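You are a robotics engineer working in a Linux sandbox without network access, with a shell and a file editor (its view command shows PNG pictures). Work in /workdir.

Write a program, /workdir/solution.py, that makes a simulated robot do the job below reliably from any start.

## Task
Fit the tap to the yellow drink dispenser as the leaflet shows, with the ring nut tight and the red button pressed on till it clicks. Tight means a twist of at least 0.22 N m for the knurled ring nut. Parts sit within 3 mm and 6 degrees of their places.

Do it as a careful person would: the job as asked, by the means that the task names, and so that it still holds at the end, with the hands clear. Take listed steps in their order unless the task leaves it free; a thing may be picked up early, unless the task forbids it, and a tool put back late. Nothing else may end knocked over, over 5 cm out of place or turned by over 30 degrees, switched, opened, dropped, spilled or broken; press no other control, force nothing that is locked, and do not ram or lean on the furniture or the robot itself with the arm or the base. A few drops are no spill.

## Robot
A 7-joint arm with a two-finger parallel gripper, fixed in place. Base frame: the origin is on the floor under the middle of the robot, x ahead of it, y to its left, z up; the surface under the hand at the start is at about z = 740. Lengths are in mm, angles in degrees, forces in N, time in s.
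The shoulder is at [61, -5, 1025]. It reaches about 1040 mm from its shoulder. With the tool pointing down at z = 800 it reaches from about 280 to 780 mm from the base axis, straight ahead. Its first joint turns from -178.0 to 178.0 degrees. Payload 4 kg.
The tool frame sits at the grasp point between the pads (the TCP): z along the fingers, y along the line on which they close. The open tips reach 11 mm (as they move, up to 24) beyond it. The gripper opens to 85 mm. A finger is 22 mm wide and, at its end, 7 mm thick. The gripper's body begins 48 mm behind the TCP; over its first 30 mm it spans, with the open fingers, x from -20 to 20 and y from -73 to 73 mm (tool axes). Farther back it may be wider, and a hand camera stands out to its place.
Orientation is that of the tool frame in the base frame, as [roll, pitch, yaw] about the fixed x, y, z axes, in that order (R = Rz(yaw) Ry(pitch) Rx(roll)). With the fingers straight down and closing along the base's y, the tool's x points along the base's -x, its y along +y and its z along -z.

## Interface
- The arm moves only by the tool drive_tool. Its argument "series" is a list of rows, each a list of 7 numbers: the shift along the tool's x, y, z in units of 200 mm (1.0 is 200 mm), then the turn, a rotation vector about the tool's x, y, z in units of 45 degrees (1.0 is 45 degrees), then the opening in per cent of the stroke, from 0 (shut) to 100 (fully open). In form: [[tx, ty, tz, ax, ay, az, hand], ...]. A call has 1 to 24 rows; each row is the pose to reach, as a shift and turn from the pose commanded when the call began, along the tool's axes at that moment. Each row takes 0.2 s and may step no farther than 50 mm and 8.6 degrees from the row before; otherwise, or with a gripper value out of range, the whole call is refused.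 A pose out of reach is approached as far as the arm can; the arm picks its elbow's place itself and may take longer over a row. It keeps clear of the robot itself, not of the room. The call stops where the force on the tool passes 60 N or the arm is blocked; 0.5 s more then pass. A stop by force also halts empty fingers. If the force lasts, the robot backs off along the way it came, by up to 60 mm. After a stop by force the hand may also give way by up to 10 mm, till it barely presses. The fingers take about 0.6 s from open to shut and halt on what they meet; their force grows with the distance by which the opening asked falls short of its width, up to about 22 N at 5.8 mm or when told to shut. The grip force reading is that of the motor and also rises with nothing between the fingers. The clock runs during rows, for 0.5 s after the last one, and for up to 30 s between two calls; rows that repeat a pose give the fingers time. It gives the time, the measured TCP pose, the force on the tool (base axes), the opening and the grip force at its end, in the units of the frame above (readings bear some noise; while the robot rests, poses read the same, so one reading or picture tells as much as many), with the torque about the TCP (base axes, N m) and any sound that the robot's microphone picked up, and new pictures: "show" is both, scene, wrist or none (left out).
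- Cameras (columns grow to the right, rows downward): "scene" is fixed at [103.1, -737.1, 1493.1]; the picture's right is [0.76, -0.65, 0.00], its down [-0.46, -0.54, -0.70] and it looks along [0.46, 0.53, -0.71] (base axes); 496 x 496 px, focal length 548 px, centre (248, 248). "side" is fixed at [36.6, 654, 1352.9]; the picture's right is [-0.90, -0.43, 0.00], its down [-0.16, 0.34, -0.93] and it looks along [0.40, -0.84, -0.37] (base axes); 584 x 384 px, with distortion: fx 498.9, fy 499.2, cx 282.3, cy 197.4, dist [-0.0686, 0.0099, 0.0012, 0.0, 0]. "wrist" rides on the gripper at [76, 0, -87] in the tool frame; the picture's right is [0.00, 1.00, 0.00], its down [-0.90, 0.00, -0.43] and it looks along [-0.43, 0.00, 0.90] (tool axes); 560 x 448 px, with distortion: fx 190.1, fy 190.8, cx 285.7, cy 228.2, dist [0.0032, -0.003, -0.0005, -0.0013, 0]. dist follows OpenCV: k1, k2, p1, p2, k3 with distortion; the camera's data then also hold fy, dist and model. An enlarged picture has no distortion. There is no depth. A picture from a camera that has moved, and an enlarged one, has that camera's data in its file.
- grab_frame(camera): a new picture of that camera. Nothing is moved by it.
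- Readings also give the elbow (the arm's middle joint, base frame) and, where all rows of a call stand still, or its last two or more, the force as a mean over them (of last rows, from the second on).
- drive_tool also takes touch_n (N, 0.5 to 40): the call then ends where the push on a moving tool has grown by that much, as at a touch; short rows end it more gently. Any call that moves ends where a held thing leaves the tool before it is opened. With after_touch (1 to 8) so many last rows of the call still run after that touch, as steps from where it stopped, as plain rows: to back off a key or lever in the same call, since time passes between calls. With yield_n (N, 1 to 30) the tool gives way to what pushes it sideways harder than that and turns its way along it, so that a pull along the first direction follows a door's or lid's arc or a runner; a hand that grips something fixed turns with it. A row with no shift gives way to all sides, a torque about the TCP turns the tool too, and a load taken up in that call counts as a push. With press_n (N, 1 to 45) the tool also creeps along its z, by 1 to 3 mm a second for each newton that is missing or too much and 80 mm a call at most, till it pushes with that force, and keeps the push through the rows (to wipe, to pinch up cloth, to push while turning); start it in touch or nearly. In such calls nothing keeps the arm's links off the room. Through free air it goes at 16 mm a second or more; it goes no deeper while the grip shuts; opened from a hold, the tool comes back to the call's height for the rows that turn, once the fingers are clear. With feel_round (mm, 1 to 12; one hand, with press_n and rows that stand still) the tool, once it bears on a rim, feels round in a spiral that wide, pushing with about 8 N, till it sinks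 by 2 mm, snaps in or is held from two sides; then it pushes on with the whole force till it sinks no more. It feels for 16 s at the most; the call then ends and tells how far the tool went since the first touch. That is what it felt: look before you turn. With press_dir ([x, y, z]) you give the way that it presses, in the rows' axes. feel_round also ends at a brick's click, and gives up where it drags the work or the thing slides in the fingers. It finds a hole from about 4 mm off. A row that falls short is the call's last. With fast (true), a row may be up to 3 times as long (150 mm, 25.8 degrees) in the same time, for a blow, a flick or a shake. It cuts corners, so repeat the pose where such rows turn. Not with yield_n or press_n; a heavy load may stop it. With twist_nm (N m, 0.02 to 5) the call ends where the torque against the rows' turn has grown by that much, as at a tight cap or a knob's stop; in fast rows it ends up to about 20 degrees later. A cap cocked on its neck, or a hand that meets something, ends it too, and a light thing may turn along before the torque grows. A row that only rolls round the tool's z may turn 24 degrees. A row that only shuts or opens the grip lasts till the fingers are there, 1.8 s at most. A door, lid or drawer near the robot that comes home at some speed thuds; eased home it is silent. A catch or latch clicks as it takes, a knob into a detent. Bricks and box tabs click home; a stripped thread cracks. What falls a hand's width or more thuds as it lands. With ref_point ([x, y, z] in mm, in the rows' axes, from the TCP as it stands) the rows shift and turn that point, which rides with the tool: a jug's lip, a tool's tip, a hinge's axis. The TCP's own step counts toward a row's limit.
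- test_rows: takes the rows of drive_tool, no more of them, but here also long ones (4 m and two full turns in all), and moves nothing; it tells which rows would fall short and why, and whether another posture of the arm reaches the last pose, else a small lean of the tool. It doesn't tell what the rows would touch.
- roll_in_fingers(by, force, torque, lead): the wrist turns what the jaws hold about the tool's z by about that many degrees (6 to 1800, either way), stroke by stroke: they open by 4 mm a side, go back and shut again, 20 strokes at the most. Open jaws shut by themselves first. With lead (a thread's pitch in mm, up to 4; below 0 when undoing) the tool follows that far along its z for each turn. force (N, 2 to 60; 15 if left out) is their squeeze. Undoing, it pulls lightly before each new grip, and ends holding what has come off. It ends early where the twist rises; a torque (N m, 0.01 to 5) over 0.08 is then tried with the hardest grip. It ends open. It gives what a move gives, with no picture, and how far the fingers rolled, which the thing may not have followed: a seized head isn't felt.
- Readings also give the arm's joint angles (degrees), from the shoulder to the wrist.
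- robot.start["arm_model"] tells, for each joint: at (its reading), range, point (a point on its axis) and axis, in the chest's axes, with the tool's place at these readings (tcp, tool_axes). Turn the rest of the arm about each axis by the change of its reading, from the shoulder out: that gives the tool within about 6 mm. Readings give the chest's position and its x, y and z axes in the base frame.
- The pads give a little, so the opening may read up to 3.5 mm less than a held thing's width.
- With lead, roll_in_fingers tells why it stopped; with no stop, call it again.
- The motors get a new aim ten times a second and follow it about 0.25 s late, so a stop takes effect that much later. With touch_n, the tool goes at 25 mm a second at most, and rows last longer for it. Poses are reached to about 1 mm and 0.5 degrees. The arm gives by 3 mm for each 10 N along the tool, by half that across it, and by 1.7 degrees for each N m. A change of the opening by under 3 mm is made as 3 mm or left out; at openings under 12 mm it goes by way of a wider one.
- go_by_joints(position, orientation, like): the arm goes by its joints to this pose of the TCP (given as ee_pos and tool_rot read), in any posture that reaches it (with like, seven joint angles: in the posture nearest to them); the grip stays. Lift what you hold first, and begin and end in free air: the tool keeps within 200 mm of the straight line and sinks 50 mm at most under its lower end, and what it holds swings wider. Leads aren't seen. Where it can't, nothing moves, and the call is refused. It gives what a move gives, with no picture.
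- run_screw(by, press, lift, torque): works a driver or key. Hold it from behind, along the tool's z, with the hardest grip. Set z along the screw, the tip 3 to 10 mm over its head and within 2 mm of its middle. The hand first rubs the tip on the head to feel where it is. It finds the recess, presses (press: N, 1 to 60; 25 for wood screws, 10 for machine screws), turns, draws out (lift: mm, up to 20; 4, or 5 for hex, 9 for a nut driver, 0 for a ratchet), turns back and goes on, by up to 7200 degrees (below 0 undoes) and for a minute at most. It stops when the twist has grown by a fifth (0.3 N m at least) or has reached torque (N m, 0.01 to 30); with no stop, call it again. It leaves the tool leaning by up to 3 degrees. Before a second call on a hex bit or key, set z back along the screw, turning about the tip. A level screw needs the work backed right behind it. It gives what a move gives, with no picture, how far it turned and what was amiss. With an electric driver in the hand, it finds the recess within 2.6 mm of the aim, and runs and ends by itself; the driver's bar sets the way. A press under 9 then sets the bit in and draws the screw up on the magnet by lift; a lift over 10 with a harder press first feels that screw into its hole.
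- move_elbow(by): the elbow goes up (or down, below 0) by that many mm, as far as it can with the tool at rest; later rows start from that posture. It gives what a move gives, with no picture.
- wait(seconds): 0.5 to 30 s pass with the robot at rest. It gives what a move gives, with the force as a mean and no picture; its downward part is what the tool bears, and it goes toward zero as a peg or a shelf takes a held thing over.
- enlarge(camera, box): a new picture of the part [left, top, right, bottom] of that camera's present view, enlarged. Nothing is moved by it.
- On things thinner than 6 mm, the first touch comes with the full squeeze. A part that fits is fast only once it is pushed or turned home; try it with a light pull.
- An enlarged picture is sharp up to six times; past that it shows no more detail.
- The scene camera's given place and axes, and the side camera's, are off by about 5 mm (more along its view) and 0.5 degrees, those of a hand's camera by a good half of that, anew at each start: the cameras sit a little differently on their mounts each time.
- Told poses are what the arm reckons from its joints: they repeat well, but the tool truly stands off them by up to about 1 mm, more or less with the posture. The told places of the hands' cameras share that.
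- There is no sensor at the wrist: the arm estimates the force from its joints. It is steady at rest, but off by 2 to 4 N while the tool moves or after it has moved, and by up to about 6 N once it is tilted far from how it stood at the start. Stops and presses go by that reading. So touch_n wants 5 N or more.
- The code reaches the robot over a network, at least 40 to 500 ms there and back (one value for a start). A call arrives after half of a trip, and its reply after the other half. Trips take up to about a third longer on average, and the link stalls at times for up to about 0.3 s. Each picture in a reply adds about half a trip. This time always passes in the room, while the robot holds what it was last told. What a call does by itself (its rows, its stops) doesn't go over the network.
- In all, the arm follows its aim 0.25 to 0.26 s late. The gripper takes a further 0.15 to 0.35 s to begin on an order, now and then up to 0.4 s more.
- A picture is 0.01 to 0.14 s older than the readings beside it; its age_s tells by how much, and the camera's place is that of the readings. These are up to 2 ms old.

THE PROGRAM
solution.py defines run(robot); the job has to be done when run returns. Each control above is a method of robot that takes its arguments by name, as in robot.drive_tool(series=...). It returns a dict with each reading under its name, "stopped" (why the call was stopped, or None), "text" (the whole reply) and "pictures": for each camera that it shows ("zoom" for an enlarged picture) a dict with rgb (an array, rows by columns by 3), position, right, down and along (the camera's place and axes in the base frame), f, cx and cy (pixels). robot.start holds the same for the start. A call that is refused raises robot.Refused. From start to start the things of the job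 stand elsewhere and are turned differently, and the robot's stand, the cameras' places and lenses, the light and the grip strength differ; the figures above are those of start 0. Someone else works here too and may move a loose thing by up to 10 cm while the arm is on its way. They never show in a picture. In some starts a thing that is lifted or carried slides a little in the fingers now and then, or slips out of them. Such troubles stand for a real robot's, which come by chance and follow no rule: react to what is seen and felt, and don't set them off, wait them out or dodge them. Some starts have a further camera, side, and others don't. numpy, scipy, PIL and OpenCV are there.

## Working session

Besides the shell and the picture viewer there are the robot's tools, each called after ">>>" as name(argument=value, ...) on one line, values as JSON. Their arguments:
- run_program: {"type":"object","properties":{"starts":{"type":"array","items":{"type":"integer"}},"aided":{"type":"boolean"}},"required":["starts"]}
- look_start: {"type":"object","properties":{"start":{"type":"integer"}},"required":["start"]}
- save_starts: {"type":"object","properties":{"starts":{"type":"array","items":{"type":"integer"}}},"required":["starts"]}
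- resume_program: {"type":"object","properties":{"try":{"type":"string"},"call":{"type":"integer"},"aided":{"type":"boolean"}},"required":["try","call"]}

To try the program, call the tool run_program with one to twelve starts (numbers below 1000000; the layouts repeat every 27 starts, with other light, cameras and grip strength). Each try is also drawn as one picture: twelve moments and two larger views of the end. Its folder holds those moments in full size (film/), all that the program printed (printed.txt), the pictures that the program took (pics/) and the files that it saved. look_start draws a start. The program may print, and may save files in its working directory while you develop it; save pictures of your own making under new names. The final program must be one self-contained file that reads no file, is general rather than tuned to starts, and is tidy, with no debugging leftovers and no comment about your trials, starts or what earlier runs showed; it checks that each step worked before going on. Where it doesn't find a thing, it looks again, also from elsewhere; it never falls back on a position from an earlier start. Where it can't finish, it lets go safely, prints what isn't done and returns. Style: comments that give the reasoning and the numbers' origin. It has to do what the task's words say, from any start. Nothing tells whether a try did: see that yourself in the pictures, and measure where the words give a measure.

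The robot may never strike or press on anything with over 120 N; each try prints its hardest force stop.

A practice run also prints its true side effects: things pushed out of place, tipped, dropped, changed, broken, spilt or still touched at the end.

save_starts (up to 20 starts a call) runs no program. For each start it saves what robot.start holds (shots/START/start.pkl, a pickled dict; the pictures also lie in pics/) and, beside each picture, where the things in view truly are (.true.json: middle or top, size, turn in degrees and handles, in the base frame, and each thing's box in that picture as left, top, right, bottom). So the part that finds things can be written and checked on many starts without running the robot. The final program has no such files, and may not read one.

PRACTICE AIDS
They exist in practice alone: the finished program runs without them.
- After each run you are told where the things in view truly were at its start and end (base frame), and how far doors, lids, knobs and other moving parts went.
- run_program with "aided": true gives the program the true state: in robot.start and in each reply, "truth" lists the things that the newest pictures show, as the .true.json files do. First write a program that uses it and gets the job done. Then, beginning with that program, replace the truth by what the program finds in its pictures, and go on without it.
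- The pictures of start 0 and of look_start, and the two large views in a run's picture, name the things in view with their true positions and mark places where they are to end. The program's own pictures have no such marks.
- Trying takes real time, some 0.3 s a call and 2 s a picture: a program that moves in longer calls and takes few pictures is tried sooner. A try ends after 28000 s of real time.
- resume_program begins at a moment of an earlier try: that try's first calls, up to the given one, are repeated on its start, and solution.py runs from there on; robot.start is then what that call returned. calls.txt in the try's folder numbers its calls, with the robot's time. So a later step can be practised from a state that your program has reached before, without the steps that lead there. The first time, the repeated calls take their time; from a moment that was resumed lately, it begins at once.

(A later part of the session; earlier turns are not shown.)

```bash
cd /workdir && cat src/10_head.py src/20_shapes.py
```

```text
"""Fit the tap to the drink dispenser, in the leaflet's order: seal, spout, ring nut, stem, button.

Every part is a turned shape of known size, so it is found and measured by matching its outline to the edges
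in enlarged pictures of the hand camera: on the table, again in the fingers, and once more on the dispenser.
Lengths are in mm, angles in degrees, and a pose is a pair (place, 3x3 axes).
"""
from dataclasses import dataclass

import cv2
import numpy as np
from scipy.ndimage import map_coordinates, maximum_filter
from scipy.optimize import least_squares, minimize
from scipy.spatial.transform import Rotation

X, Y, Z = np.eye(3)


class Trouble(Exception):
    """A step cannot be finished."""


def unit(v):
    return v / np.linalg.norm(v, axis=-1, keepdims=True)


def turn(vector):
    """The rotation by a rotation vector in degrees."""
    return Rotation.from_rotvec(vector, degrees=True).as_matrix()


def turn_from(a, b):
    """The rotation vector that takes the axes a to the axes b."""
    return Rotation.from_matrix(b @ a.T).as_rotvec(degrees=True)


def placed(pose, points):
    """Points given in a frame that stands at this pose."""
    return points @ pose[1].T + pose[0]


def joined(frame, pose):
    """A pose given in a frame, as seen from outside that frame."""
    return placed(frame, pose[0]), frame[1] @ pose[1]


def inverse(pose):
    return -pose[0] @ pose[1], pose[1].T


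def raised(pose, height):
    return pose[0] + Z * height, pose[1]


def wrap(angle):
    return (angle + 180) % 360 - 180


def heading(v):
    return np.degrees(np.arctan2(v[1], v[0]))


def level(angle):
    """The level unit vector with this heading."""
    return turn(Z * angle) @ X


def between(a, b):
    return np.degrees(np.arccos(np.clip(unit(a) @ unit(b), -1, 1)))


def swing(a, b):
    """The shortest rotation vector that takes direction a to direction b."""
    axis = np.cross(a, b)
    return axis / (np.linalg.norm(axis) + 1e-12) * between(a, b)


# ---------------------------------------------------------------------------------------------------- shapes

class Lathe:
    """A turned solid, from the corners (radius, height) of its section, set at a pose in a shape's frame."""
    CELL = 0.1

    def __init__(self, corners, place=(0, 0, 0), axes=np.eye(3), blunt=()):
        self.corners = np.array(corners, float)
        self.place, self.axes = np.array(place, float), axes
        self.blunt = blunt  # corners that show no edge
        self.low = np.array([0, self.corners[:, 1].min() - 1])
        cells = np.round((self.corners - self.low) / self.CELL).astype(np.int32)
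        section = np.zeros(cells.max(0)[::-1] + 10, np.uint8)
        cv2.fillPoly(section, [cells], 1)
        # Shrunk a little, so that a point on the surface is not hidden by that same surface.
        self.section = cv2.erode(section, np.ones((5, 5), np.uint8)) > 0

    def moved(self, height):
        return Lathe(self.corners, self.place + Z * height, self.axes, self.blunt)

    def holds(self, points):
        q = (points - self.place) @ self.axes
        rows, columns = self.section.shape
        r = np.minimum(np.hypot(q[..., 0], q[..., 1]) / self.CELL + 0.5, columns - 1).astype(int)
        h = np.clip((q[..., 2] - self.low[1]) / self.CELL + 0.5, 0, rows - 1).astype(int)
        return self.section[h, r]

    @staticmethod
    def circle(r, h, gap):
        a = np.linspace(0, 2 * np.pi, max(12, int(2 * np.pi * r / gap)), endpoint=False)
        return np.c_[r * np.cos(a), r * np.sin(a), h + 0 * a], np.c_[-np.sin(a), np.cos(a), 0 * a]

    def sides(self):
        return zip(self.corners, np.roll(self.corners, -1, axis=0))

    def edges(self, eye, gap):
        """Points on the rims and on the walls' contours as seen from eye, with the direction of their line."""
        eye = (eye - self.place) @ self.axes
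        lines = [self.circle(r, h, gap) for k, (r, h) in enumerate(self.corners) if r > 0 and k not in self.blunt]
        for (r0, h0), (r1, h1) in self.sides():
            if r0 == r1 and h1 > h0 + 2 and np.hypot(*eye[:2]) > r0 > 0:
                h = np.arange(h0 + gap / 2, h1, gap)
                for side in (-1, 1):
                    a = np.arctan2(eye[1], eye[0]) + side * np.arccos(r0 / np.hypot(*eye[:2]))
                    lines.append((np.c_[r0 * np.cos(a) + 0 * h, r0 * np.sin(a) + 0 * h, h], np.tile(Z, (len(h), 1))))
        points, directions = (np.vstack(part) for part in zip(*lines))
        return points @ self.axes.T + self.place, directions @ self.axes.T

    def skin(self, gap):
        """Points spread over the surface, with their outward normals."""
        rings = []
        for a, b in self.sides():
            count, (dr, dh) = int(np.linalg.norm(b - a) / gap + 0.5), unit(b - a)
            for k in range(count if a[0] + b[0] > 0 else 0):
                points, tangents = self.circle(*(a + (b - a) * (k + 0.5) / count), gap)
                rings.append((points, np.cross(tangents, Z) * dh - Z * dr))
        points, normals = (np.vstack(part) for part in zip(*rings))
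        return points @ self.axes.T + self.place, normals @ self.axes.T


class Shape:
    """One or more turned solids. Its z is the axis, with z = 0 at its underside."""
    RAY = np.geomspace(0.3, 90, 70)  # distances at which a line of sight is tried

    def __init__(self, *solids, hidden_by=()):
        self.solids, self.hidden_by = solids, tuple(hidden_by)
        self.points, self.normals = (np.vstack(part) for part in zip(*(s.skin(2.0) for s in solids)))
        self.middle = (self.points.min(0) + self.points.max(0)) / 2

    def visible(self, points, eye):
        rays = points[:, None] + unit(eye - points)[:, None] * self.RAY[:, None]
        return ~np.any([s.holds(rays).any(1) for s in self.solids + self.hidden_by], axis=0)

    def outline(self, pose, view, gap):
        """The edge points that this view sees, with their directions, in the shape's own frame."""
        eye = np.linalg.solve(pose[1], view.eye - pose[0])
        points, directions = (np.vstack(part) for part in zip(*(s.edges(eye, gap) for s in self.solids)))
        keep = self.visible(points, eye) & view.sees(placed(pose, points))
        return points[keep], directions[keep]

    def colour(self, pose, view):
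        """The median colour of the surfaces that face the camera."""
        eye = np.linalg.solve(pose[1], view.eye - pose[0])
        points = self.points[self.normals @ unit(eye) > 0.6]
        points = placed(pose, points[self.visible(points, eye)])
        points = points[view.sees(points)]
        return np.median(view.sample(view.rgb, points), axis=0) + 1 if len(points) else np.ones(3)


def ring(inner, outer, height, bevel=0.8):
    """A ring with bevelled edges. Of the lower bevels only the ends of the walls can be seen."""
    return Lathe([(inner + bevel, 0), (outer - bevel, 0), (outer, bevel), (outer, height - bevel),
                  (outer - bevel, height), (inner + bevel, height), (inner, height - bevel), (inner, bevel)])


# All sizes were measured on the parts, in enlarged pictures from several sides.
SEAL = Shape(ring(10.6, 18, 8))
SPOUT = Shape(ring(10.6, 17, 20),
              Lathe([(4.5, 16), (6.5, 16), (6.5, 44.3), (5.8, 45), (4.5, 45)], (0, 0, 10), turn(Y * 90), blunt=(0, 1)))
# The nut's 12 knurls reach out to 18 mm; between them no round edge shows.
NUT = Shape(Lathe([(11.4, 0), (16.5, 0), (17.3, 1), (17.3, 13), (16.5, 14), (11.4, 14), (10.55, 13.1), (10.55, 0.9)],
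                  blunt=(2, 3)))
STEM = Shape(Lathe([(0, 0), (4, 0), (4.8, 0.8), (4.8, 7), (4.5, 7.3), (4.5, 30), (7.5, 30), (7.5, 38.8), (6.6, 40),
                    (0, 40)], blunt=(4, 5)))
BUTTON = Shape(Lathe([(9.5, 0), (13.5, 0), (13.5, 17), (13.2, 17.3), (13.2, 21.3), (8, 22.7), (0, 23), (0, 18),
                      (9.5, 18)], blunt=(3, 5, 8)))
HOLDER = Shape(ring(5.6, 13, 16))  # the wooden socket on the parts board
# The dispenser's threaded stub, with z = 0 at its top. The dispenser's own top is 56 below.
STUB = Shape(Lathe([(5.55, -56), (22.5, -56), (21.1, -53), (10.2, -53), (10.2, -17.6), (8.55, -16.4), (8.55, -0.8),
                    (7.9, 0), (6.75, 0), (5.55, -1.2)], blunt=(0,)))
# The dispenser, from the top of its stub, with x toward the ribs that take the spout's nozzle.
DECK, FLOOR = -56, -200  # its upper face, and the table
BAND = (-145, -32)  # the yellow band's ends
DISPENSER = np.array([[(-172, -72, FLOOR), (52, 72, DECK)],  # body
                      [(-224, -58, FLOOR), (-172, 58, DECK - 22)],  # cap and handle
                      [(23, 8, DECK), (35, 14, -32)], [(23, -14, DECK), (35, -8, -32)]])  # ribs
BOARD = 8  # the parts board's thickness


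@dataclass(eq=False)
class Part:
    name: str
    shape: Shape
    tints: str
    width: float  # across the grip
    hold: float = 0  # the fingertips' height over its underside when it is held
    seat: float = 0  # its underside's height from the stub's top when it is home
    squeeze: float = 0  # the opening that is asked to hold it
    core: Shape = None  # its round body, if that isn't all of it

    def __post_init__(self):
        self.core = self.core or self.shape


# The seal is held lightly: a full grip flattens it to 25 mm, and then it won't pass the thread.
SEAL_PART = Part('seal', SEAL, 'black', 36, hold=1.2, seat=-53, squeeze=31.5)
SPOUT_PART = Part('spout', SPOUT, 'blue', 34, hold=5, seat=-45, core=Shape(SPOUT.solids[0]))
NUT_PART = Part('ring nut', NUT, 'plain', 36, hold=3.5, seat=-25)
STEM_PART = Part('valve stem', STEM, 'plain or black', 15, hold=32.5, seat=-30)
BUTTON_PART = Part('button', BUTTON, 'red', 27, hold=8.5, seat=-8)
PARTS = SEAL_PART, SPOUT_PART, NUT_PART, STEM_PART, BUTTON_PART
HOLDER_PART = Part('holder', HOLDER, 'wood', 26)
```

```bash
cd /workdir && cat src/30_view.py src/40_arm.py
```

```text
# ---------------------------------------------------------------------------------------------------- pictures

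class View:
    """A picture with its camera. mount is the camera's error: a shift and a turn along its own axes."""

    def __init__(self, picture, mount=np.zeros(6), blockers=()):
        self.rgb = picture['rgb'].astype(np.float32)
        self.size = np.array(self.rgb.shape[1::-1])
        self.focal = np.array([picture['f'], picture.get('fy', picture['f'])])
        self.centre = np.array([picture['cx'], picture['cy']])
        axes = np.array([picture['right'], picture['down'], picture['along']]).T
        self.told = np.array(picture['position']), Rotation.from_matrix(axes).as_matrix()
        self.remount(mount)
        self.fields = {}
        self.free = np.ones(self.rgb.shape[:2], np.uint8)
        for corners in blockers:  # convex bodies in front of everything else: the fingers
            cv2.fillConvexPoly(self.free, cv2.convexHull(self.project(corners).astype(np.int32)), 0)

    def remount(self, mount):
        place, axes = self.told
        self.eye, self.axes = place + axes @ mount[:3], axes @ turn(mount[3:])

    def project(self, points):
        v = (points - self.eye) @ self.axes
        return self.centre + self.focal * v[..., :2] / np.maximum(v[..., 2:], 1)

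    def at_height(self, pixels, z):
        """Where the rays through these pixels come down to the height z."""
        pixels = np.asarray(pixels, float)
        rays = np.concatenate([(pixels - self.centre) / self.focal, np.ones_like(pixels[..., :1])], -1) @ self.axes.T
        return self.eye + rays * (z - self.eye[2]) / np.minimum(rays[..., 2:], -0.05)

    def scale(self, point):
        """Pixels for each mm at this point."""
        return self.focal[0] / max((point - self.eye) @ self.axes[:, 2], 20)

    def sees(self, points):
        pixels = self.project(points)
        inside = np.all((pixels > 2) & (pixels < self.size - 3), axis=-1)
        u, v = np.clip(pixels, 0, self.size - 1).astype(int).T
        return inside & (self.free[v, u] > 0)

    def sample(self, image, points):
        u, v = np.clip(self.project(points) + 0.5, 0, self.size - 1).astype(int).T
        return image[v, u]

    def field(self, blur, sharp=False):
        """Each pixel's edge as a vector at twice the gradient's angle, so that either polarity counts alike
        and clutter averages to nothing. Its length saturates at 1, or, if sharp, peaks on the very edge."""
        key = round(blur, 1), sharp
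        if key not in self.fields:
            # The logarithm makes an edge count by its contrast, in shade as in light.
            image = cv2.GaussianBlur(np.log(self.rgb + 20), (0, 0), key[0])
            gx, gy = (cv2.Scharr(image, -1, *d) * (key[0] + 0.7) / 32 for d in ((1, 0), (0, 1)))
            xx, yy, xy = (gx * gx).mean(2), (gy * gy).mean(2), (gx * gy).mean(2)
            power = xx + yy
            floor = 3 * np.median(power) + 0.012 ** 2  # well above this camera's grain
            divisor = (power + floor) ** (0.75 if sharp else 1)
            self.fields[key] = np.dstack([(xx - yy) / divisor, 2 * xy / divisor]).astype(np.float32)
        return self.fields[key]

    def normals(self, points, directions):
        """The pixels of edge points, and the field that an edge through each of them would have."""
        pixels = self.project(points)
        tx, ty = (self.project(points + 0.1 * directions) - pixels).T
        return pixels, np.c_[ty * ty - tx * tx, -2 * tx * ty] / (tx * tx + ty * ty + 1e-9)[:, None]

    def agreement(self, outline, pose, blur, sharp=False):
        """How well an outline at this pose lies on edges: 1 at best, 0 by chance."""
        if len(outline[0]) < 10:
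            return 0.0
        pixels, wanted = self.normals(placed(pose, outline[0]), outline[1] @ pose[1].T)
        field = self.field(blur, sharp)
        return sum(map_coordinates(field[..., k], pixels.T[::-1], order=1) @ wanted[:, k] for k in (0, 1)) / len(pixels)


def sweep(view, shape, axes, z, near=None, within=np.inf, count=5):
    """The best (score, place) of a shape that stands with these axes at the height z, anywhere in the view."""
    width, height = view.size
    tile = 140  # pixels; within a tile the shape looks much the same
    scores = np.full((height, width), -1, np.float32)
    pixels = np.dstack(np.meshgrid(np.arange(width), np.arange(height)))
    lift = axes @ shape.middle
    places = view.at_height(pixels, z + lift[2]) - lift
    allowed = np.linalg.norm(places[..., :2] - (0 if near is None else near[:2]), axis=-1) <= within
    for top in range(0, height, tile):
        for left in range(0, width, tile):
            rows, columns = np.nonzero(allowed[top:top + tile, left:left + tile])
            if not len(rows):
                continue
            low = np.array([left + columns.min(), top + rows.min()])
            high = np.array([left + columns.max(), top + rows.max()]) + 1
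            middle = (low + high) // 2
            place = places[middle[1], middle[0]]
            scale = view.scale(place)
            eye = np.linalg.solve(axes, view.eye - place)
            points, directions = (np.vstack(p) for p in zip(*(s.edges(eye, 1.5) for s in shape.solids)))
            keep = shape.visible(points, eye)
            at, wanted = view.normals(points[keep] @ axes.T + place, directions[keep] @ axes.T)
            at = np.round(at - middle).astype(int)
            reach = np.abs(at).max()
            if scale < 0.5 or reach > width:
                continue
            kernel = np.zeros((2 * reach + 1, 2 * reach + 1, 2), np.float32)
            np.add.at(kernel, (at[:, 1] + reach, at[:, 0] + reach), wanted / len(at))
            field = view.field(max(0.7, round(0.3 * view.scale(places[height // 2, width // 2]), 1)))
            field = np.pad(field * view.free[..., None], ((reach, reach), (reach, reach), (0, 0)))
            scores[low[1]:high[1], low[0]:high[0]] = cv2.matchTemplate(
                field[low[1]:high[1] + 2 * reach, low[0]:high[0] + 2 * reach], kernel, cv2.TM_CCORR)
    scores[~allowed] = -1
    peaks = np.argwhere((scores == maximum_filter(scores, 15)) & (scores > 0))
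    peaks = sorted(peaks, key=lambda p: -scores[p[0], p[1]])[:count]
    return [(float(scores[v, u]), places[v, u]) for v, u in peaks]


def fit(views, shape, pose, shifts, turns=(), blurs=(0.6, 0.3, 0.13)):
    """Move a pose till the shape's outline lies on the edges, from coarse to fine; gives (score, pose).

    shifts and turns are the ways in which it may move (vectors in mm, rotation vectors in degrees), each as
    long as it takes to move the outline by about 1 mm. blurs are in mm."""
    ways = np.array([np.r_[s, 0, 0, 0] for s in shifts] + [np.r_[0, 0, 0, t] for t in turns])

    def moved(amounts):
        change = amounts @ ways
        axes = turn(change[3:]) @ pose[1] if len(turns) else pose[1]
        return pose[0] + (pose[1] - axes) @ shape.middle + change[:3], axes

    for blur in blurs:
        seen = [(v, shape.outline(pose, v, 1.0), max(0.7, blur * v.scale(pose[0]))) for v in views]
        simplex = np.vstack([np.zeros(len(ways)), np.eye(len(ways)) * blur])
        best = minimize(lambda a: -sum(v.agreement(outline, moved(a), b, True) for v, outline, b in seen), simplex[0],
                        method='Nelder-Mead', options=dict(initial_simplex=simplex, xatol=0.01, fatol=1, maxfev=400))
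        pose = moved(best.x)
    return float(np.mean([v.agreement(outline, pose, b) for v, outline, b in seen])), pose


def free_shifts(view, point):
    """Shifts across the line of sight and along it; the latter shows only in the size, so it is longer."""
    ray = unit(point - view.eye)
    across = unit(np.cross(ray, view.axes[:, 1]))
    return across, np.cross(ray, across), 6 * ray


# ---------------------------------------------------------------------------------------------------- the arm

def tip(opening):
    """How far the fingertips reach beyond the TCP. They swing on an arc; measured by touching the table."""
    return np.interp(opening, (15, 27, 36, 50, 65, 85), (23.9, 23.5, 22.7, 20.3, 17.7, 11))


def hand_boxes(opening):
    """The hand as boxes [low corner, high corner] in the tool frame: pads, links and palm, then wrist and camera."""
    y, z = opening / 2, tip(opening)
    finger = np.array([[(-11, y, z - 38), (11, y + 7.5, z)], [(-15, y, -50), (15, y + 32, z - 36)]])
    body = [[(-20, -73, -90), (20, 73, -48)], [(-46, -46, -320), (46, 46, -68)], [(40, -28, -125), (104, 28, -66)]]
    return np.concatenate([finger, np.sort(finger * [1, -1, 1], axis=1), body])


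def corners(box):
    return np.array([(x, y, z) for x in box[:, 0] for y in box[:, 1] for z in box[:, 2]])


def box_skin(box):
    """Points about 8 mm apart on a box's faces."""
    points = np.stack(np.meshgrid(*(np.linspace(a, b, int((b - a) / 8) + 2) for a, b in box.T)), -1).reshape(-1, 3)
    return points[np.any((points == box[0]) | (points == box[1]), axis=1)]


def clearance(pose, opening, points):
    """How far the hand stays from these points; below 0 if it would meet them."""
    local = (points - pose[0]) @ pose[1]
    gaps = np.array([np.maximum(low - local, local - high) for low, high in hand_boxes(opening)])
    return (np.linalg.norm(np.maximum(gaps, 0), axis=2) + np.minimum(gaps.max(2), 0)).min(initial=100)


def pointing_down(yaw):
    """The tool's axes with the fingers straight down and the camera on the side of this heading."""
    return turn(Z * yaw) @ np.diag([1.0, -1, -1])


class Arm:
    """The arm with its hand and hand camera."""
    CAMERA = np.array([76.0, 0, -87])  # the camera's told place in the tool frame
    WRIST = 309.5  # from the TCP back to the wrist's bend, by the arm's model
    REACH = 724  # the wrist gets 735 from the shoulder; the rest keeps the elbow bent
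    TWIST = 158  # the last joint ends at 175, and close to that the tool drifts off its line

    def __init__(self, robot):
        self.robot, start = robot, robot.start
        self.shoulder = np.array(start['chest position']) + np.array(start['arm_model']['point'][0]) * [1, 1, 0]
        self.drift = np.zeros(3)  # the camera's told place is steadier than the TCP's, so it corrects that
        self.mount = np.zeros(6)
        self.opening, self.clicked = 85, False
        self.read(start)
        self.aim = self.pose
        self.lens = View(start['pictures']['wrist'])
        self.camera_axes = self.pose[1].T @ self.lens.axes

    def read(self, reply):
        self.reply = reply
        self.pose = (np.array(reply['ee_pos']) + self.drift,
                     Rotation.from_euler('xyz', reply['tool_rot'], degrees=True).as_matrix())
        self.width = reply['gripper_width']
        self.clicked |= any(line.startswith('heard') and ('snap' in line or 'click' in line)
                            for line in reply['text'].splitlines())

    def polar(self, pose):
        """A pose as the arm meets it: azimuth, radius, height, the last joint's twist, and two angles of lean."""
        away = pose[0] - self.shoulder
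        axes = turn(-Z * heading(away)) @ pose[1]
        lean = swing(-Z, axes[:, 2])
        return np.array([heading(away), np.hypot(*away[:2]), pose[0][2], heading(turn(-lean) @ axes[:, 0]), *lean[:2]])

    def reaches(self, pose):
        return np.linalg.norm(pose[0] - self.WRIST * pose[1][:, 2] - self.shoulder) <= self.REACH

    def suits(self, pose):
        return self.reaches(pose) and abs(self.polar(pose)[3]) <= self.TWIST

    def from_polar(self, azimuth, radius, z, twist, sideways=0, inward=0):
        """The pose with these figures. If it is out of reach the fingers lean outward, which draws the wrist in."""
        place = self.shoulder * [1, 1, 0] + radius * level(azimuth) + Z * z
        for extra in np.arange(0, 40, 0.5):
            pose = place, turn(Z * azimuth) @ turn([sideways, inward - extra, 0]) @ pointing_down(twist)
            if self.reaches(pose):
                break
        return pose

    def leg(self, start, goal, step):
        """Poses from start to goal, round the base and never through the last joint's end."""
        a, b = self.polar(start), self.polar(goal)
        count = 1
        while True:
            path = [start] + [self.from_polar(*(a + (b - a) * k / count)) for k in range(1, count + 1)]
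            # A row may turn by 8.6 degrees at most.
            excess = max(max(np.linalg.norm(q[0] - p[0]) / step, np.linalg.norm(turn_from(p[1], q[1])) / 8.3)
                         for p, q in zip(path, path[1:]))
            if excess <= 1:
                return path[1:]
            count = int(np.ceil(count * excess))

    def move(self, *goals, step=45, **options):
        """Go through these poses. False if something stopped the tool on the way."""
        path = [self.aim]
        for goal in goals:
            path += self.leg(path[-1], goal, step)
        path = path[1:] + path[-1:]  # a last row at rest lets the arm catch up
        for first in range(0, len(path), 20):  # 20 rows stay under half a turn
            poses = path[first:first + 20]
            place, axes = self.aim
            rows = [[*(p - place) @ axes / 200, *turn_from(axes, a) @ axes / 45, self.opening / 0.85] for p, a in poses]
            self.read(self.robot.drive_tool(series=np.array(rows).tolist(), **options))
            if self.reply['stopped'] or 'out of reach' in self.reply['text']:
                self.aim = self.pose
                return False
            self.aim = poses[-1]
        return True

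    def shift(self, vector, **options):
        return self.move((self.aim[0] + vector, self.aim[1]), **options)

    def settle(self, goal):
        """The joints stick by about half a millimetre, so go on until the readings agree."""
        for _ in range(4):
            if not self.move(goal):
                break
            # What the robot aims at isn't told, so part of each miss is put down to that.
            miss, tilt = self.pose[0] - goal[0], turn_from(goal[1], self.pose[1])
            self.aim = goal[0] + 0.5 * miss, turn(0.5 * tilt) @ goal[1]
            if np.linalg.norm(miss[:2]) < 0.4 and abs(miss[2]) < 0.8:
                break

    def feel(self, goal, force=6, step=3):
        """Go gently toward a pose. True if the tool met something on the way."""
        return not self.move(goal, step=step, touch_n=force)

    def travel(self, goal, height):
        """Up to this height, across, and down to the goal. False if something stopped the tool."""
        ends = [(np.array([*p[:2], max(p[2], height)]), axes) for p, axes in (self.aim, goal)]
        return self.move(*ends, goal)

    def grip(self, opening):
        self.opening = opening
        self.read(self.robot.drive_tool(series=[[0, 0, 0, 0, 0, 0, opening / 0.85]] * 2))

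    def unfold(self, goal):
        """Go to a pose with the elbow up and the forearm untwisted, so that the last joint reads the twist."""
        self.shift(Z * max(0, goal[0][2] - self.aim[0][2]))
        azimuth, _, _, twist = self.polar(goal)[:4]
        try:
            self.read(self.robot.go_by_joints(
                position=goal[0].tolist(), like=[azimuth, 15, 0, 80, 0, 85, twist],
                orientation=Rotation.from_matrix(goal[1]).as_euler('xyz', degrees=True).tolist()))
            self.aim = self.pose
        except self.robot.Refused:
            self.move(goal)

    def look(self, point, span, blockers=()):
        """An enlarged view round a point, span mm wide there. Things behind the blockers are left out."""
        place, axes = self.pose
        lens = self.lens
        lens.eye, lens.axes = place + axes @ self.CAMERA, axes @ self.camera_axes
        half = np.clip(span * lens.scale(point) / lens.size[0], 1 / 6, 1) * lens.size / 2
        middle = np.clip(lens.project(point), half, lens.size - half)
        box = np.round(np.r_[middle - half, middle + half]).astype(int).tolist()
        picture = self.robot.enlarge(camera='wrist', box=box)['pictures']['zoom']
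        change = picture['position'] - lens.eye
        self.drift = self.drift + change
        self.pose, self.aim = (place + change, axes), (self.aim[0] + change, self.aim[1])
        fingers = [placed(self.pose, corners(box)) for box in hand_boxes(self.width)[:5]]
        return View(picture, self.mount, fingers + list(blockers))

    def above(self, point, z, twist=0, back=40):
        """A pose at the height z for a look at this point, which lies back mm ahead of the TCP, on the camera's side."""
        axes = pointing_down(heading(point - self.shoulder) + twist)
        azimuth, radius, _, twist = self.polar((point - back * axes[:, 0], axes))[:4]
        # Nearer than 300 the arm meets itself; farther than 640 the hand would come over the leaflet.
        return self.from_polar(azimuth, np.clip(radius, 300, 640), z, twist)
```

```bash
cd /workdir && cat src/50_bench.py
```

```text
# ---------------------------------------------------------------------------------------------------- the bench

def yellowness(view):
    """About 0.42 on the dispenser's band, under 0.3 on wood and near 0.1 on white."""
    r, g, b = np.moveaxis(cv2.GaussianBlur(view.rgb, (0, 0), 1.2), 2, 0)
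    return (g - b) / (r + 15) * (r > g)


def yellow_middle(view, z):
    """The middle of the yellow band, taken to be at the height z, or None."""
    yellow = yellowness(view)
    points = view.at_height(np.argwhere(yellow > max(0.3, 0.75 * np.percentile(yellow, 99.7)))[:, ::-1], z)
    if len(points) < 100:
        return None
    # The leaflet's drawings are yellow too, but small.
    middle = np.median(points, axis=0)
    points = points[np.linalg.norm(points - middle, axis=1) < 140]
    return points.mean(0) if len(points) > 1500 * view.scale(middle) ** 2 else None


def band_side(view, top):
    """How much yellower the band is than the white round a stub at top, and the dispenser's axes that show it."""
    band = np.array([(x, y, DECK) for x in range(BAND[0] + 5, BAND[1], 4) for y in (-52, -46, -40, 40, 46, 52)])
    white = np.array([(x, y, DECK) for x in range(BAND[1] + 2, 44, 4) for y in range(-52, 53, 8)])
    yellow = yellowness(view)
    poses = [(top, turn(Z * yaw)) for yaw in range(0, 360, 2)]
    contrast = [view.sample(yellow, placed(p, band)).mean() - view.sample(yellow, placed(p, white)).mean() for p in poses]
    return max(contrast), poses[np.argmax(contrast)][1]


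class Bench:
    """What is known of the table: the dispenser, the parts on it, and the loose things."""

    def __init__(self, arm):
        self.arm = arm
        self.top = 740 - FLOOR  # the stub's height; a guess until it has been touched
        self.stub = None  # the pose of its top, with x toward the ribs
        self.fitted = {}  # the height, from that top, of each part that is on
        self.loose = {}  # the pose of each thing on the table
        self.white = np.ones(3)  # what the hand camera makes of white

    @property
    def safe(self):
        """A height at which the hand passes over the tap with the stem, the longest part, hanging from it."""
        return self.top + 88

    def fitted_solids(self):
        return [solid.moved(height) for part, height in self.fitted.items() for solid in part.shape.solids]

    def find_dispenser(self):
        """Find the yellow band, first with the scene camera and else from above, then the stub next to it."""
        arm = self.arm
        seen = yellow_middle(View(arm.robot.grab_frame(camera='scene')['pictures']['scene']), self.top - 80)
        spots = [arm.shoulder * [1, 1, 0] + 520 * level(azimuth) for azimuth in (-45, 0, 45, -90, 90)]
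        for spot in ([] if seen is None else [seen]) + spots:
            spot[2] = self.top + DECK
            arm.unfold(arm.above(spot, self.top + 180))
            band = yellow_middle(arm.look(spot, 900), spot[2])
            if band is None:
                continue
            arm.move(arm.above(band, self.top + 180))
            view = arm.look(band, 440)
            found = []
            tap = Shape(*STUB.solids, *(s for s in self.fitted_solids() if not s.place[:2].any() and s.axes[2, 2] == 1))
            for score, place in sweep(view, tap, np.eye(3), self.top, band, 160, count=8):
                contrast, axes = band_side(view, place)
                found.append((score + 2 * contrast, place, axes))
            for _, place, axes in sorted(found, key=lambda f: -f[0])[:2]:
                self.stub = place, axes
                if self.measure_stub(arm.look(place, 130), within=10):
                    return
        raise Trouble('the dispenser is not to be seen')

    def measure_stub(self, view, within=6):
        """Bring the stub's pose up to date from this view. False if it isn't near where it was."""
        place, axes = self.stub
        tap = Shape(*STUB.solids, *self.fitted_solids())
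        # The fitted parts help to find the stub, but they have play on it, so the stub alone is measured.
        bare = tap if STEM_PART in self.fitted else Shape(*STUB.solids, hidden_by=self.fitted_solids())
        found = sweep(view, tap, axes, self.top, place, within, count=1)
        if not found:
            return False
        score, (place, _) = fit([view], bare, (found[0][1], axes), (X, Y), blurs=(0.3, 0.13))
        if score < 0.4:
            return False
        # The band's edge is square to the ribs and much longer than they are, so it tells the heading best.
        edge = np.array([(BAND[1], y, DECK) for y in np.arange(-46, 47)])
        edge = edge[view.sees(placed((place, axes), edge))]
        outline, blur = (edge, np.tile(Y, (len(edge), 1))), max(0.7, 0.4 * view.scale(place))
        turned = [(place, turn(Z * angle) @ axes) for angle in np.arange(-25, 25, 0.25)]
        best = max(turned, key=lambda pose: view.agreement(outline, pose, blur, sharp=True))
        self.stub = best if view.agreement(outline, best, blur) > 0.4 else (place, axes)
        return True

    def calibrate(self):
        """Find how the hand camera truly sits: from every side it must show the stub in one and the same place.

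        False if it doesn't, as when the dispenser is moved meanwhile."""
        arm = self.arm
        azimuth = heading(self.stub[0] - arm.shoulder)
        arm.opening = 60
        arm.move((self.stub[0] + Z * 45, pointing_down(azimuth)))
        if not self.measure_stub(arm.look(self.stub[0] - Z * 15, 110), within=10):
            return False
        # Pictures can't tell a low camera from a high stub, so the shut fingers feel its height.
        arm.grip(0)
        touched = arm.feel((self.stub[0] + Z * 10, arm.aim[1]))
        top = arm.pose[0][2] - tip(0)
        arm.move((self.stub[0] + Z * 42, arm.aim[1]))
        arm.grip(60)
        if not touched:
            return False
        self.top = self.stub[0][2] = top
        views = []
        # Twist of the hand, and the stub's place from the TCP: where parts are held, where the stub is
        # measured later, and far off, which tells a turn of the camera from a shift.
        for twist, ahead, below in ((0, 0, 42), (120, 0, 42), (60, 62, 48), (0, 40, 170), (-60, 62, 48), (-120, 0, 42)):
            axes = pointing_down(azimuth + twist)
            arm.move((self.stub[0] - axes @ (ahead, 0, below), axes))
            views.append(arm.look(self.stub[0] - Z * 15, 90))
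        tap = Shape(*STUB.solids)
        for within in (10, 2, 1):
            sights = []
            for view in views:
                for _, place in sweep(view, tap, self.stub[1], self.top, self.stub[0], within, count=1):
                    score, pose = fit([view], tap, (place, self.stub[1]), (X, Y), blurs=(0.3, 0.13))
                    sights += [(view, view.project(pose[0]))] * (score > 0.35)
            if len(sights) < 4:
                return False

            def misses(unknowns):
                top = np.array([*unknowns[6:], self.top])
                for view in views:
                    view.remount(unknowns[:6])
                # Sights agree to about 0.15 mm; the mount is told to about 3 mm and 0.3 degrees.
                return np.concatenate([(view.project(top) - pixel) / view.scale(top) / 0.15 for view, pixel in sights]
                                      + [unknowns[:3] / 3, unknowns[3:6] / 0.3])

            best = least_squares(misses, np.r_[arm.mount, self.stub[0][:2]], loss='soft_l1', f_scale=2).x
            worst = np.abs(misses(best)).max()
            self.stub = np.array([*best[6:], self.top]), self.stub[1]
        if len(sights) < 5 or worst > 6:
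            return False
        arm.mount = best[:6]
        deck = np.array([(x, y, DECK) for x in range(-24, 40, 4) for y in (-36, -30, 30, 36)])
        colours = np.vstack([view.sample(view.rgb, placed(self.stub, deck)) for view in views])
        colours = colours[colours.max(1) <= min(245, np.median(colours.max(1)))]  # glare has no colour
        self.white = np.median(colours / colours[:, 1:2], axis=0) if len(colours) else self.white
        return True

    def tap_points(self):
        return placed(self.stub, Shape(*STUB.solids, *self.fitted_solids()).points)

    def obstacles(self, floor, but=None):
        """Points on all that is known to stand higher than floor."""
        points = np.vstack([placed(self.stub, box_skin(box)) for box in DISPENSER] + [self.tap_points()[::4]]
                           + [placed(pose, part.shape.points[::4]) for part, pose in self.loose.items() if part is not but])
        return points[points[:, 2] > floor]

    def look_down(self, point, span):
        """A view of the table, without what the dispenser and its tap hide."""
        return self.arm.look(point, span, [placed(self.stub, corners(box)) for box in DISPENSER] + [self.tap_points()])

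    def tint(self, colour, view):
        """The name of a colour. The exposure changes from view to view, so darkness is judged within the view."""
        r, g, b = colour / self.white
        if r > 1.6 * g:
            return 'red'
        if b > 1.45 * r:
            return 'blue'
        if g < 0.55 * np.median(view.rgb[..., 1][view.free > 0]):
            return 'black'
        return 'wood' if r > 1.25 * b else 'plain'

    def aim_nozzle(self, view, pose):
        """A spout's pose, turned about its axis till the nozzle lies on blue. Edges alone are easily misled."""
        nozzle = np.array([(x, y, 10) for x in range(30, 44, 2) for y in (-5, -2, 2, 5)])

        def blueness(turned):
            points = placed(turned, nozzle)
            r, _, b = (view.sample(view.rgb, points) / self.white + 5).T
            return np.mean(view.sees(points) * np.clip(np.log(b / r), 0, 0.7))

        return max([(pose[0], pose[1] @ turn(Z * spin)) for spin in range(0, 360, 3)], key=blueness)

    def spot(self, view, part, near=None, within=np.inf):
        """The pose of a part that stands on the table or the board in this view, or None."""
        levels = self.top + FLOOR + np.array([0, BOARD])
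        found = []
        for score, place in sweep(view, part.core, np.eye(3), levels.mean(), near, within, count=4):
            pose = place, np.eye(3)
            if score < 0.4 or self.tint(part.core.colour(pose, view), view) not in part.tints:
                continue
            turns = []
            if part is SPOUT_PART:
                pose, turns = self.aim_nozzle(view, pose), [Z * 2]
            if view.sees(placed(pose, part.shape.points)).mean() < 0.85:
                continue
            ray = place + part.core.middle - view.eye
            found += [fit([view], part.shape, (place + ray * (z - place[2]) / ray[2], pose[1]), (X, Y), turns)
                      for z in levels]
        score, pose = max(found, key=lambda f: f[0], default=(0, None))
        return pose if score > 0.55 else None

    def take_stock(self, view):
        """Note the loose things that this view shows, and forget those that have gone from it."""
        for part in (*PARTS, HOLDER_PART):
            if part in self.fitted:
                continue
            pose = self.spot(view, part)
            if pose:
                self.loose[part] = pose
            elif part in self.loose and view.sees(placed(self.loose[part], part.shape.points)).all():
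                del self.loose[part]

    def look_over(self, point):
        """Take stock round this point. The view is aslant, since from straight above the lamp glares on the parts
        and the stem is a mere disc, and it is from the side away from the dispenser, which would hide things."""
        arm = self.arm
        side = np.sign(wrap(heading(point - arm.shoulder) - heading(placed(self.stub, -85 * X) - arm.shoulder))) or 1
        arm.opening = 85
        arm.travel(arm.above(point, self.safe + 12, 90 * side, back=-70), self.safe)
        self.take_stock(self.look_down(point, 340))

    def survey(self, wanted, near):
        """Look over the table, outward from a point, until these parts have been seen."""
        arm = self.arm
        azimuth = heading(self.stub[0] - arm.shoulder)
        spots = [arm.shoulder * [1, 1, 0] + radius * level(azimuth + np.degrees(along / radius)) + Z * (self.top + FLOOR)
                 for radius in (450, 680) for along in range(-570, 571, 190)]
        while spots and any(part not in self.loose for part in wanted):
            middle = np.mean([near] + [pose[0] for pose in self.loose.values()], axis=0)
            self.look_over(spots.pop(np.argmin([np.linalg.norm(spot - middle) for spot in spots])))
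```

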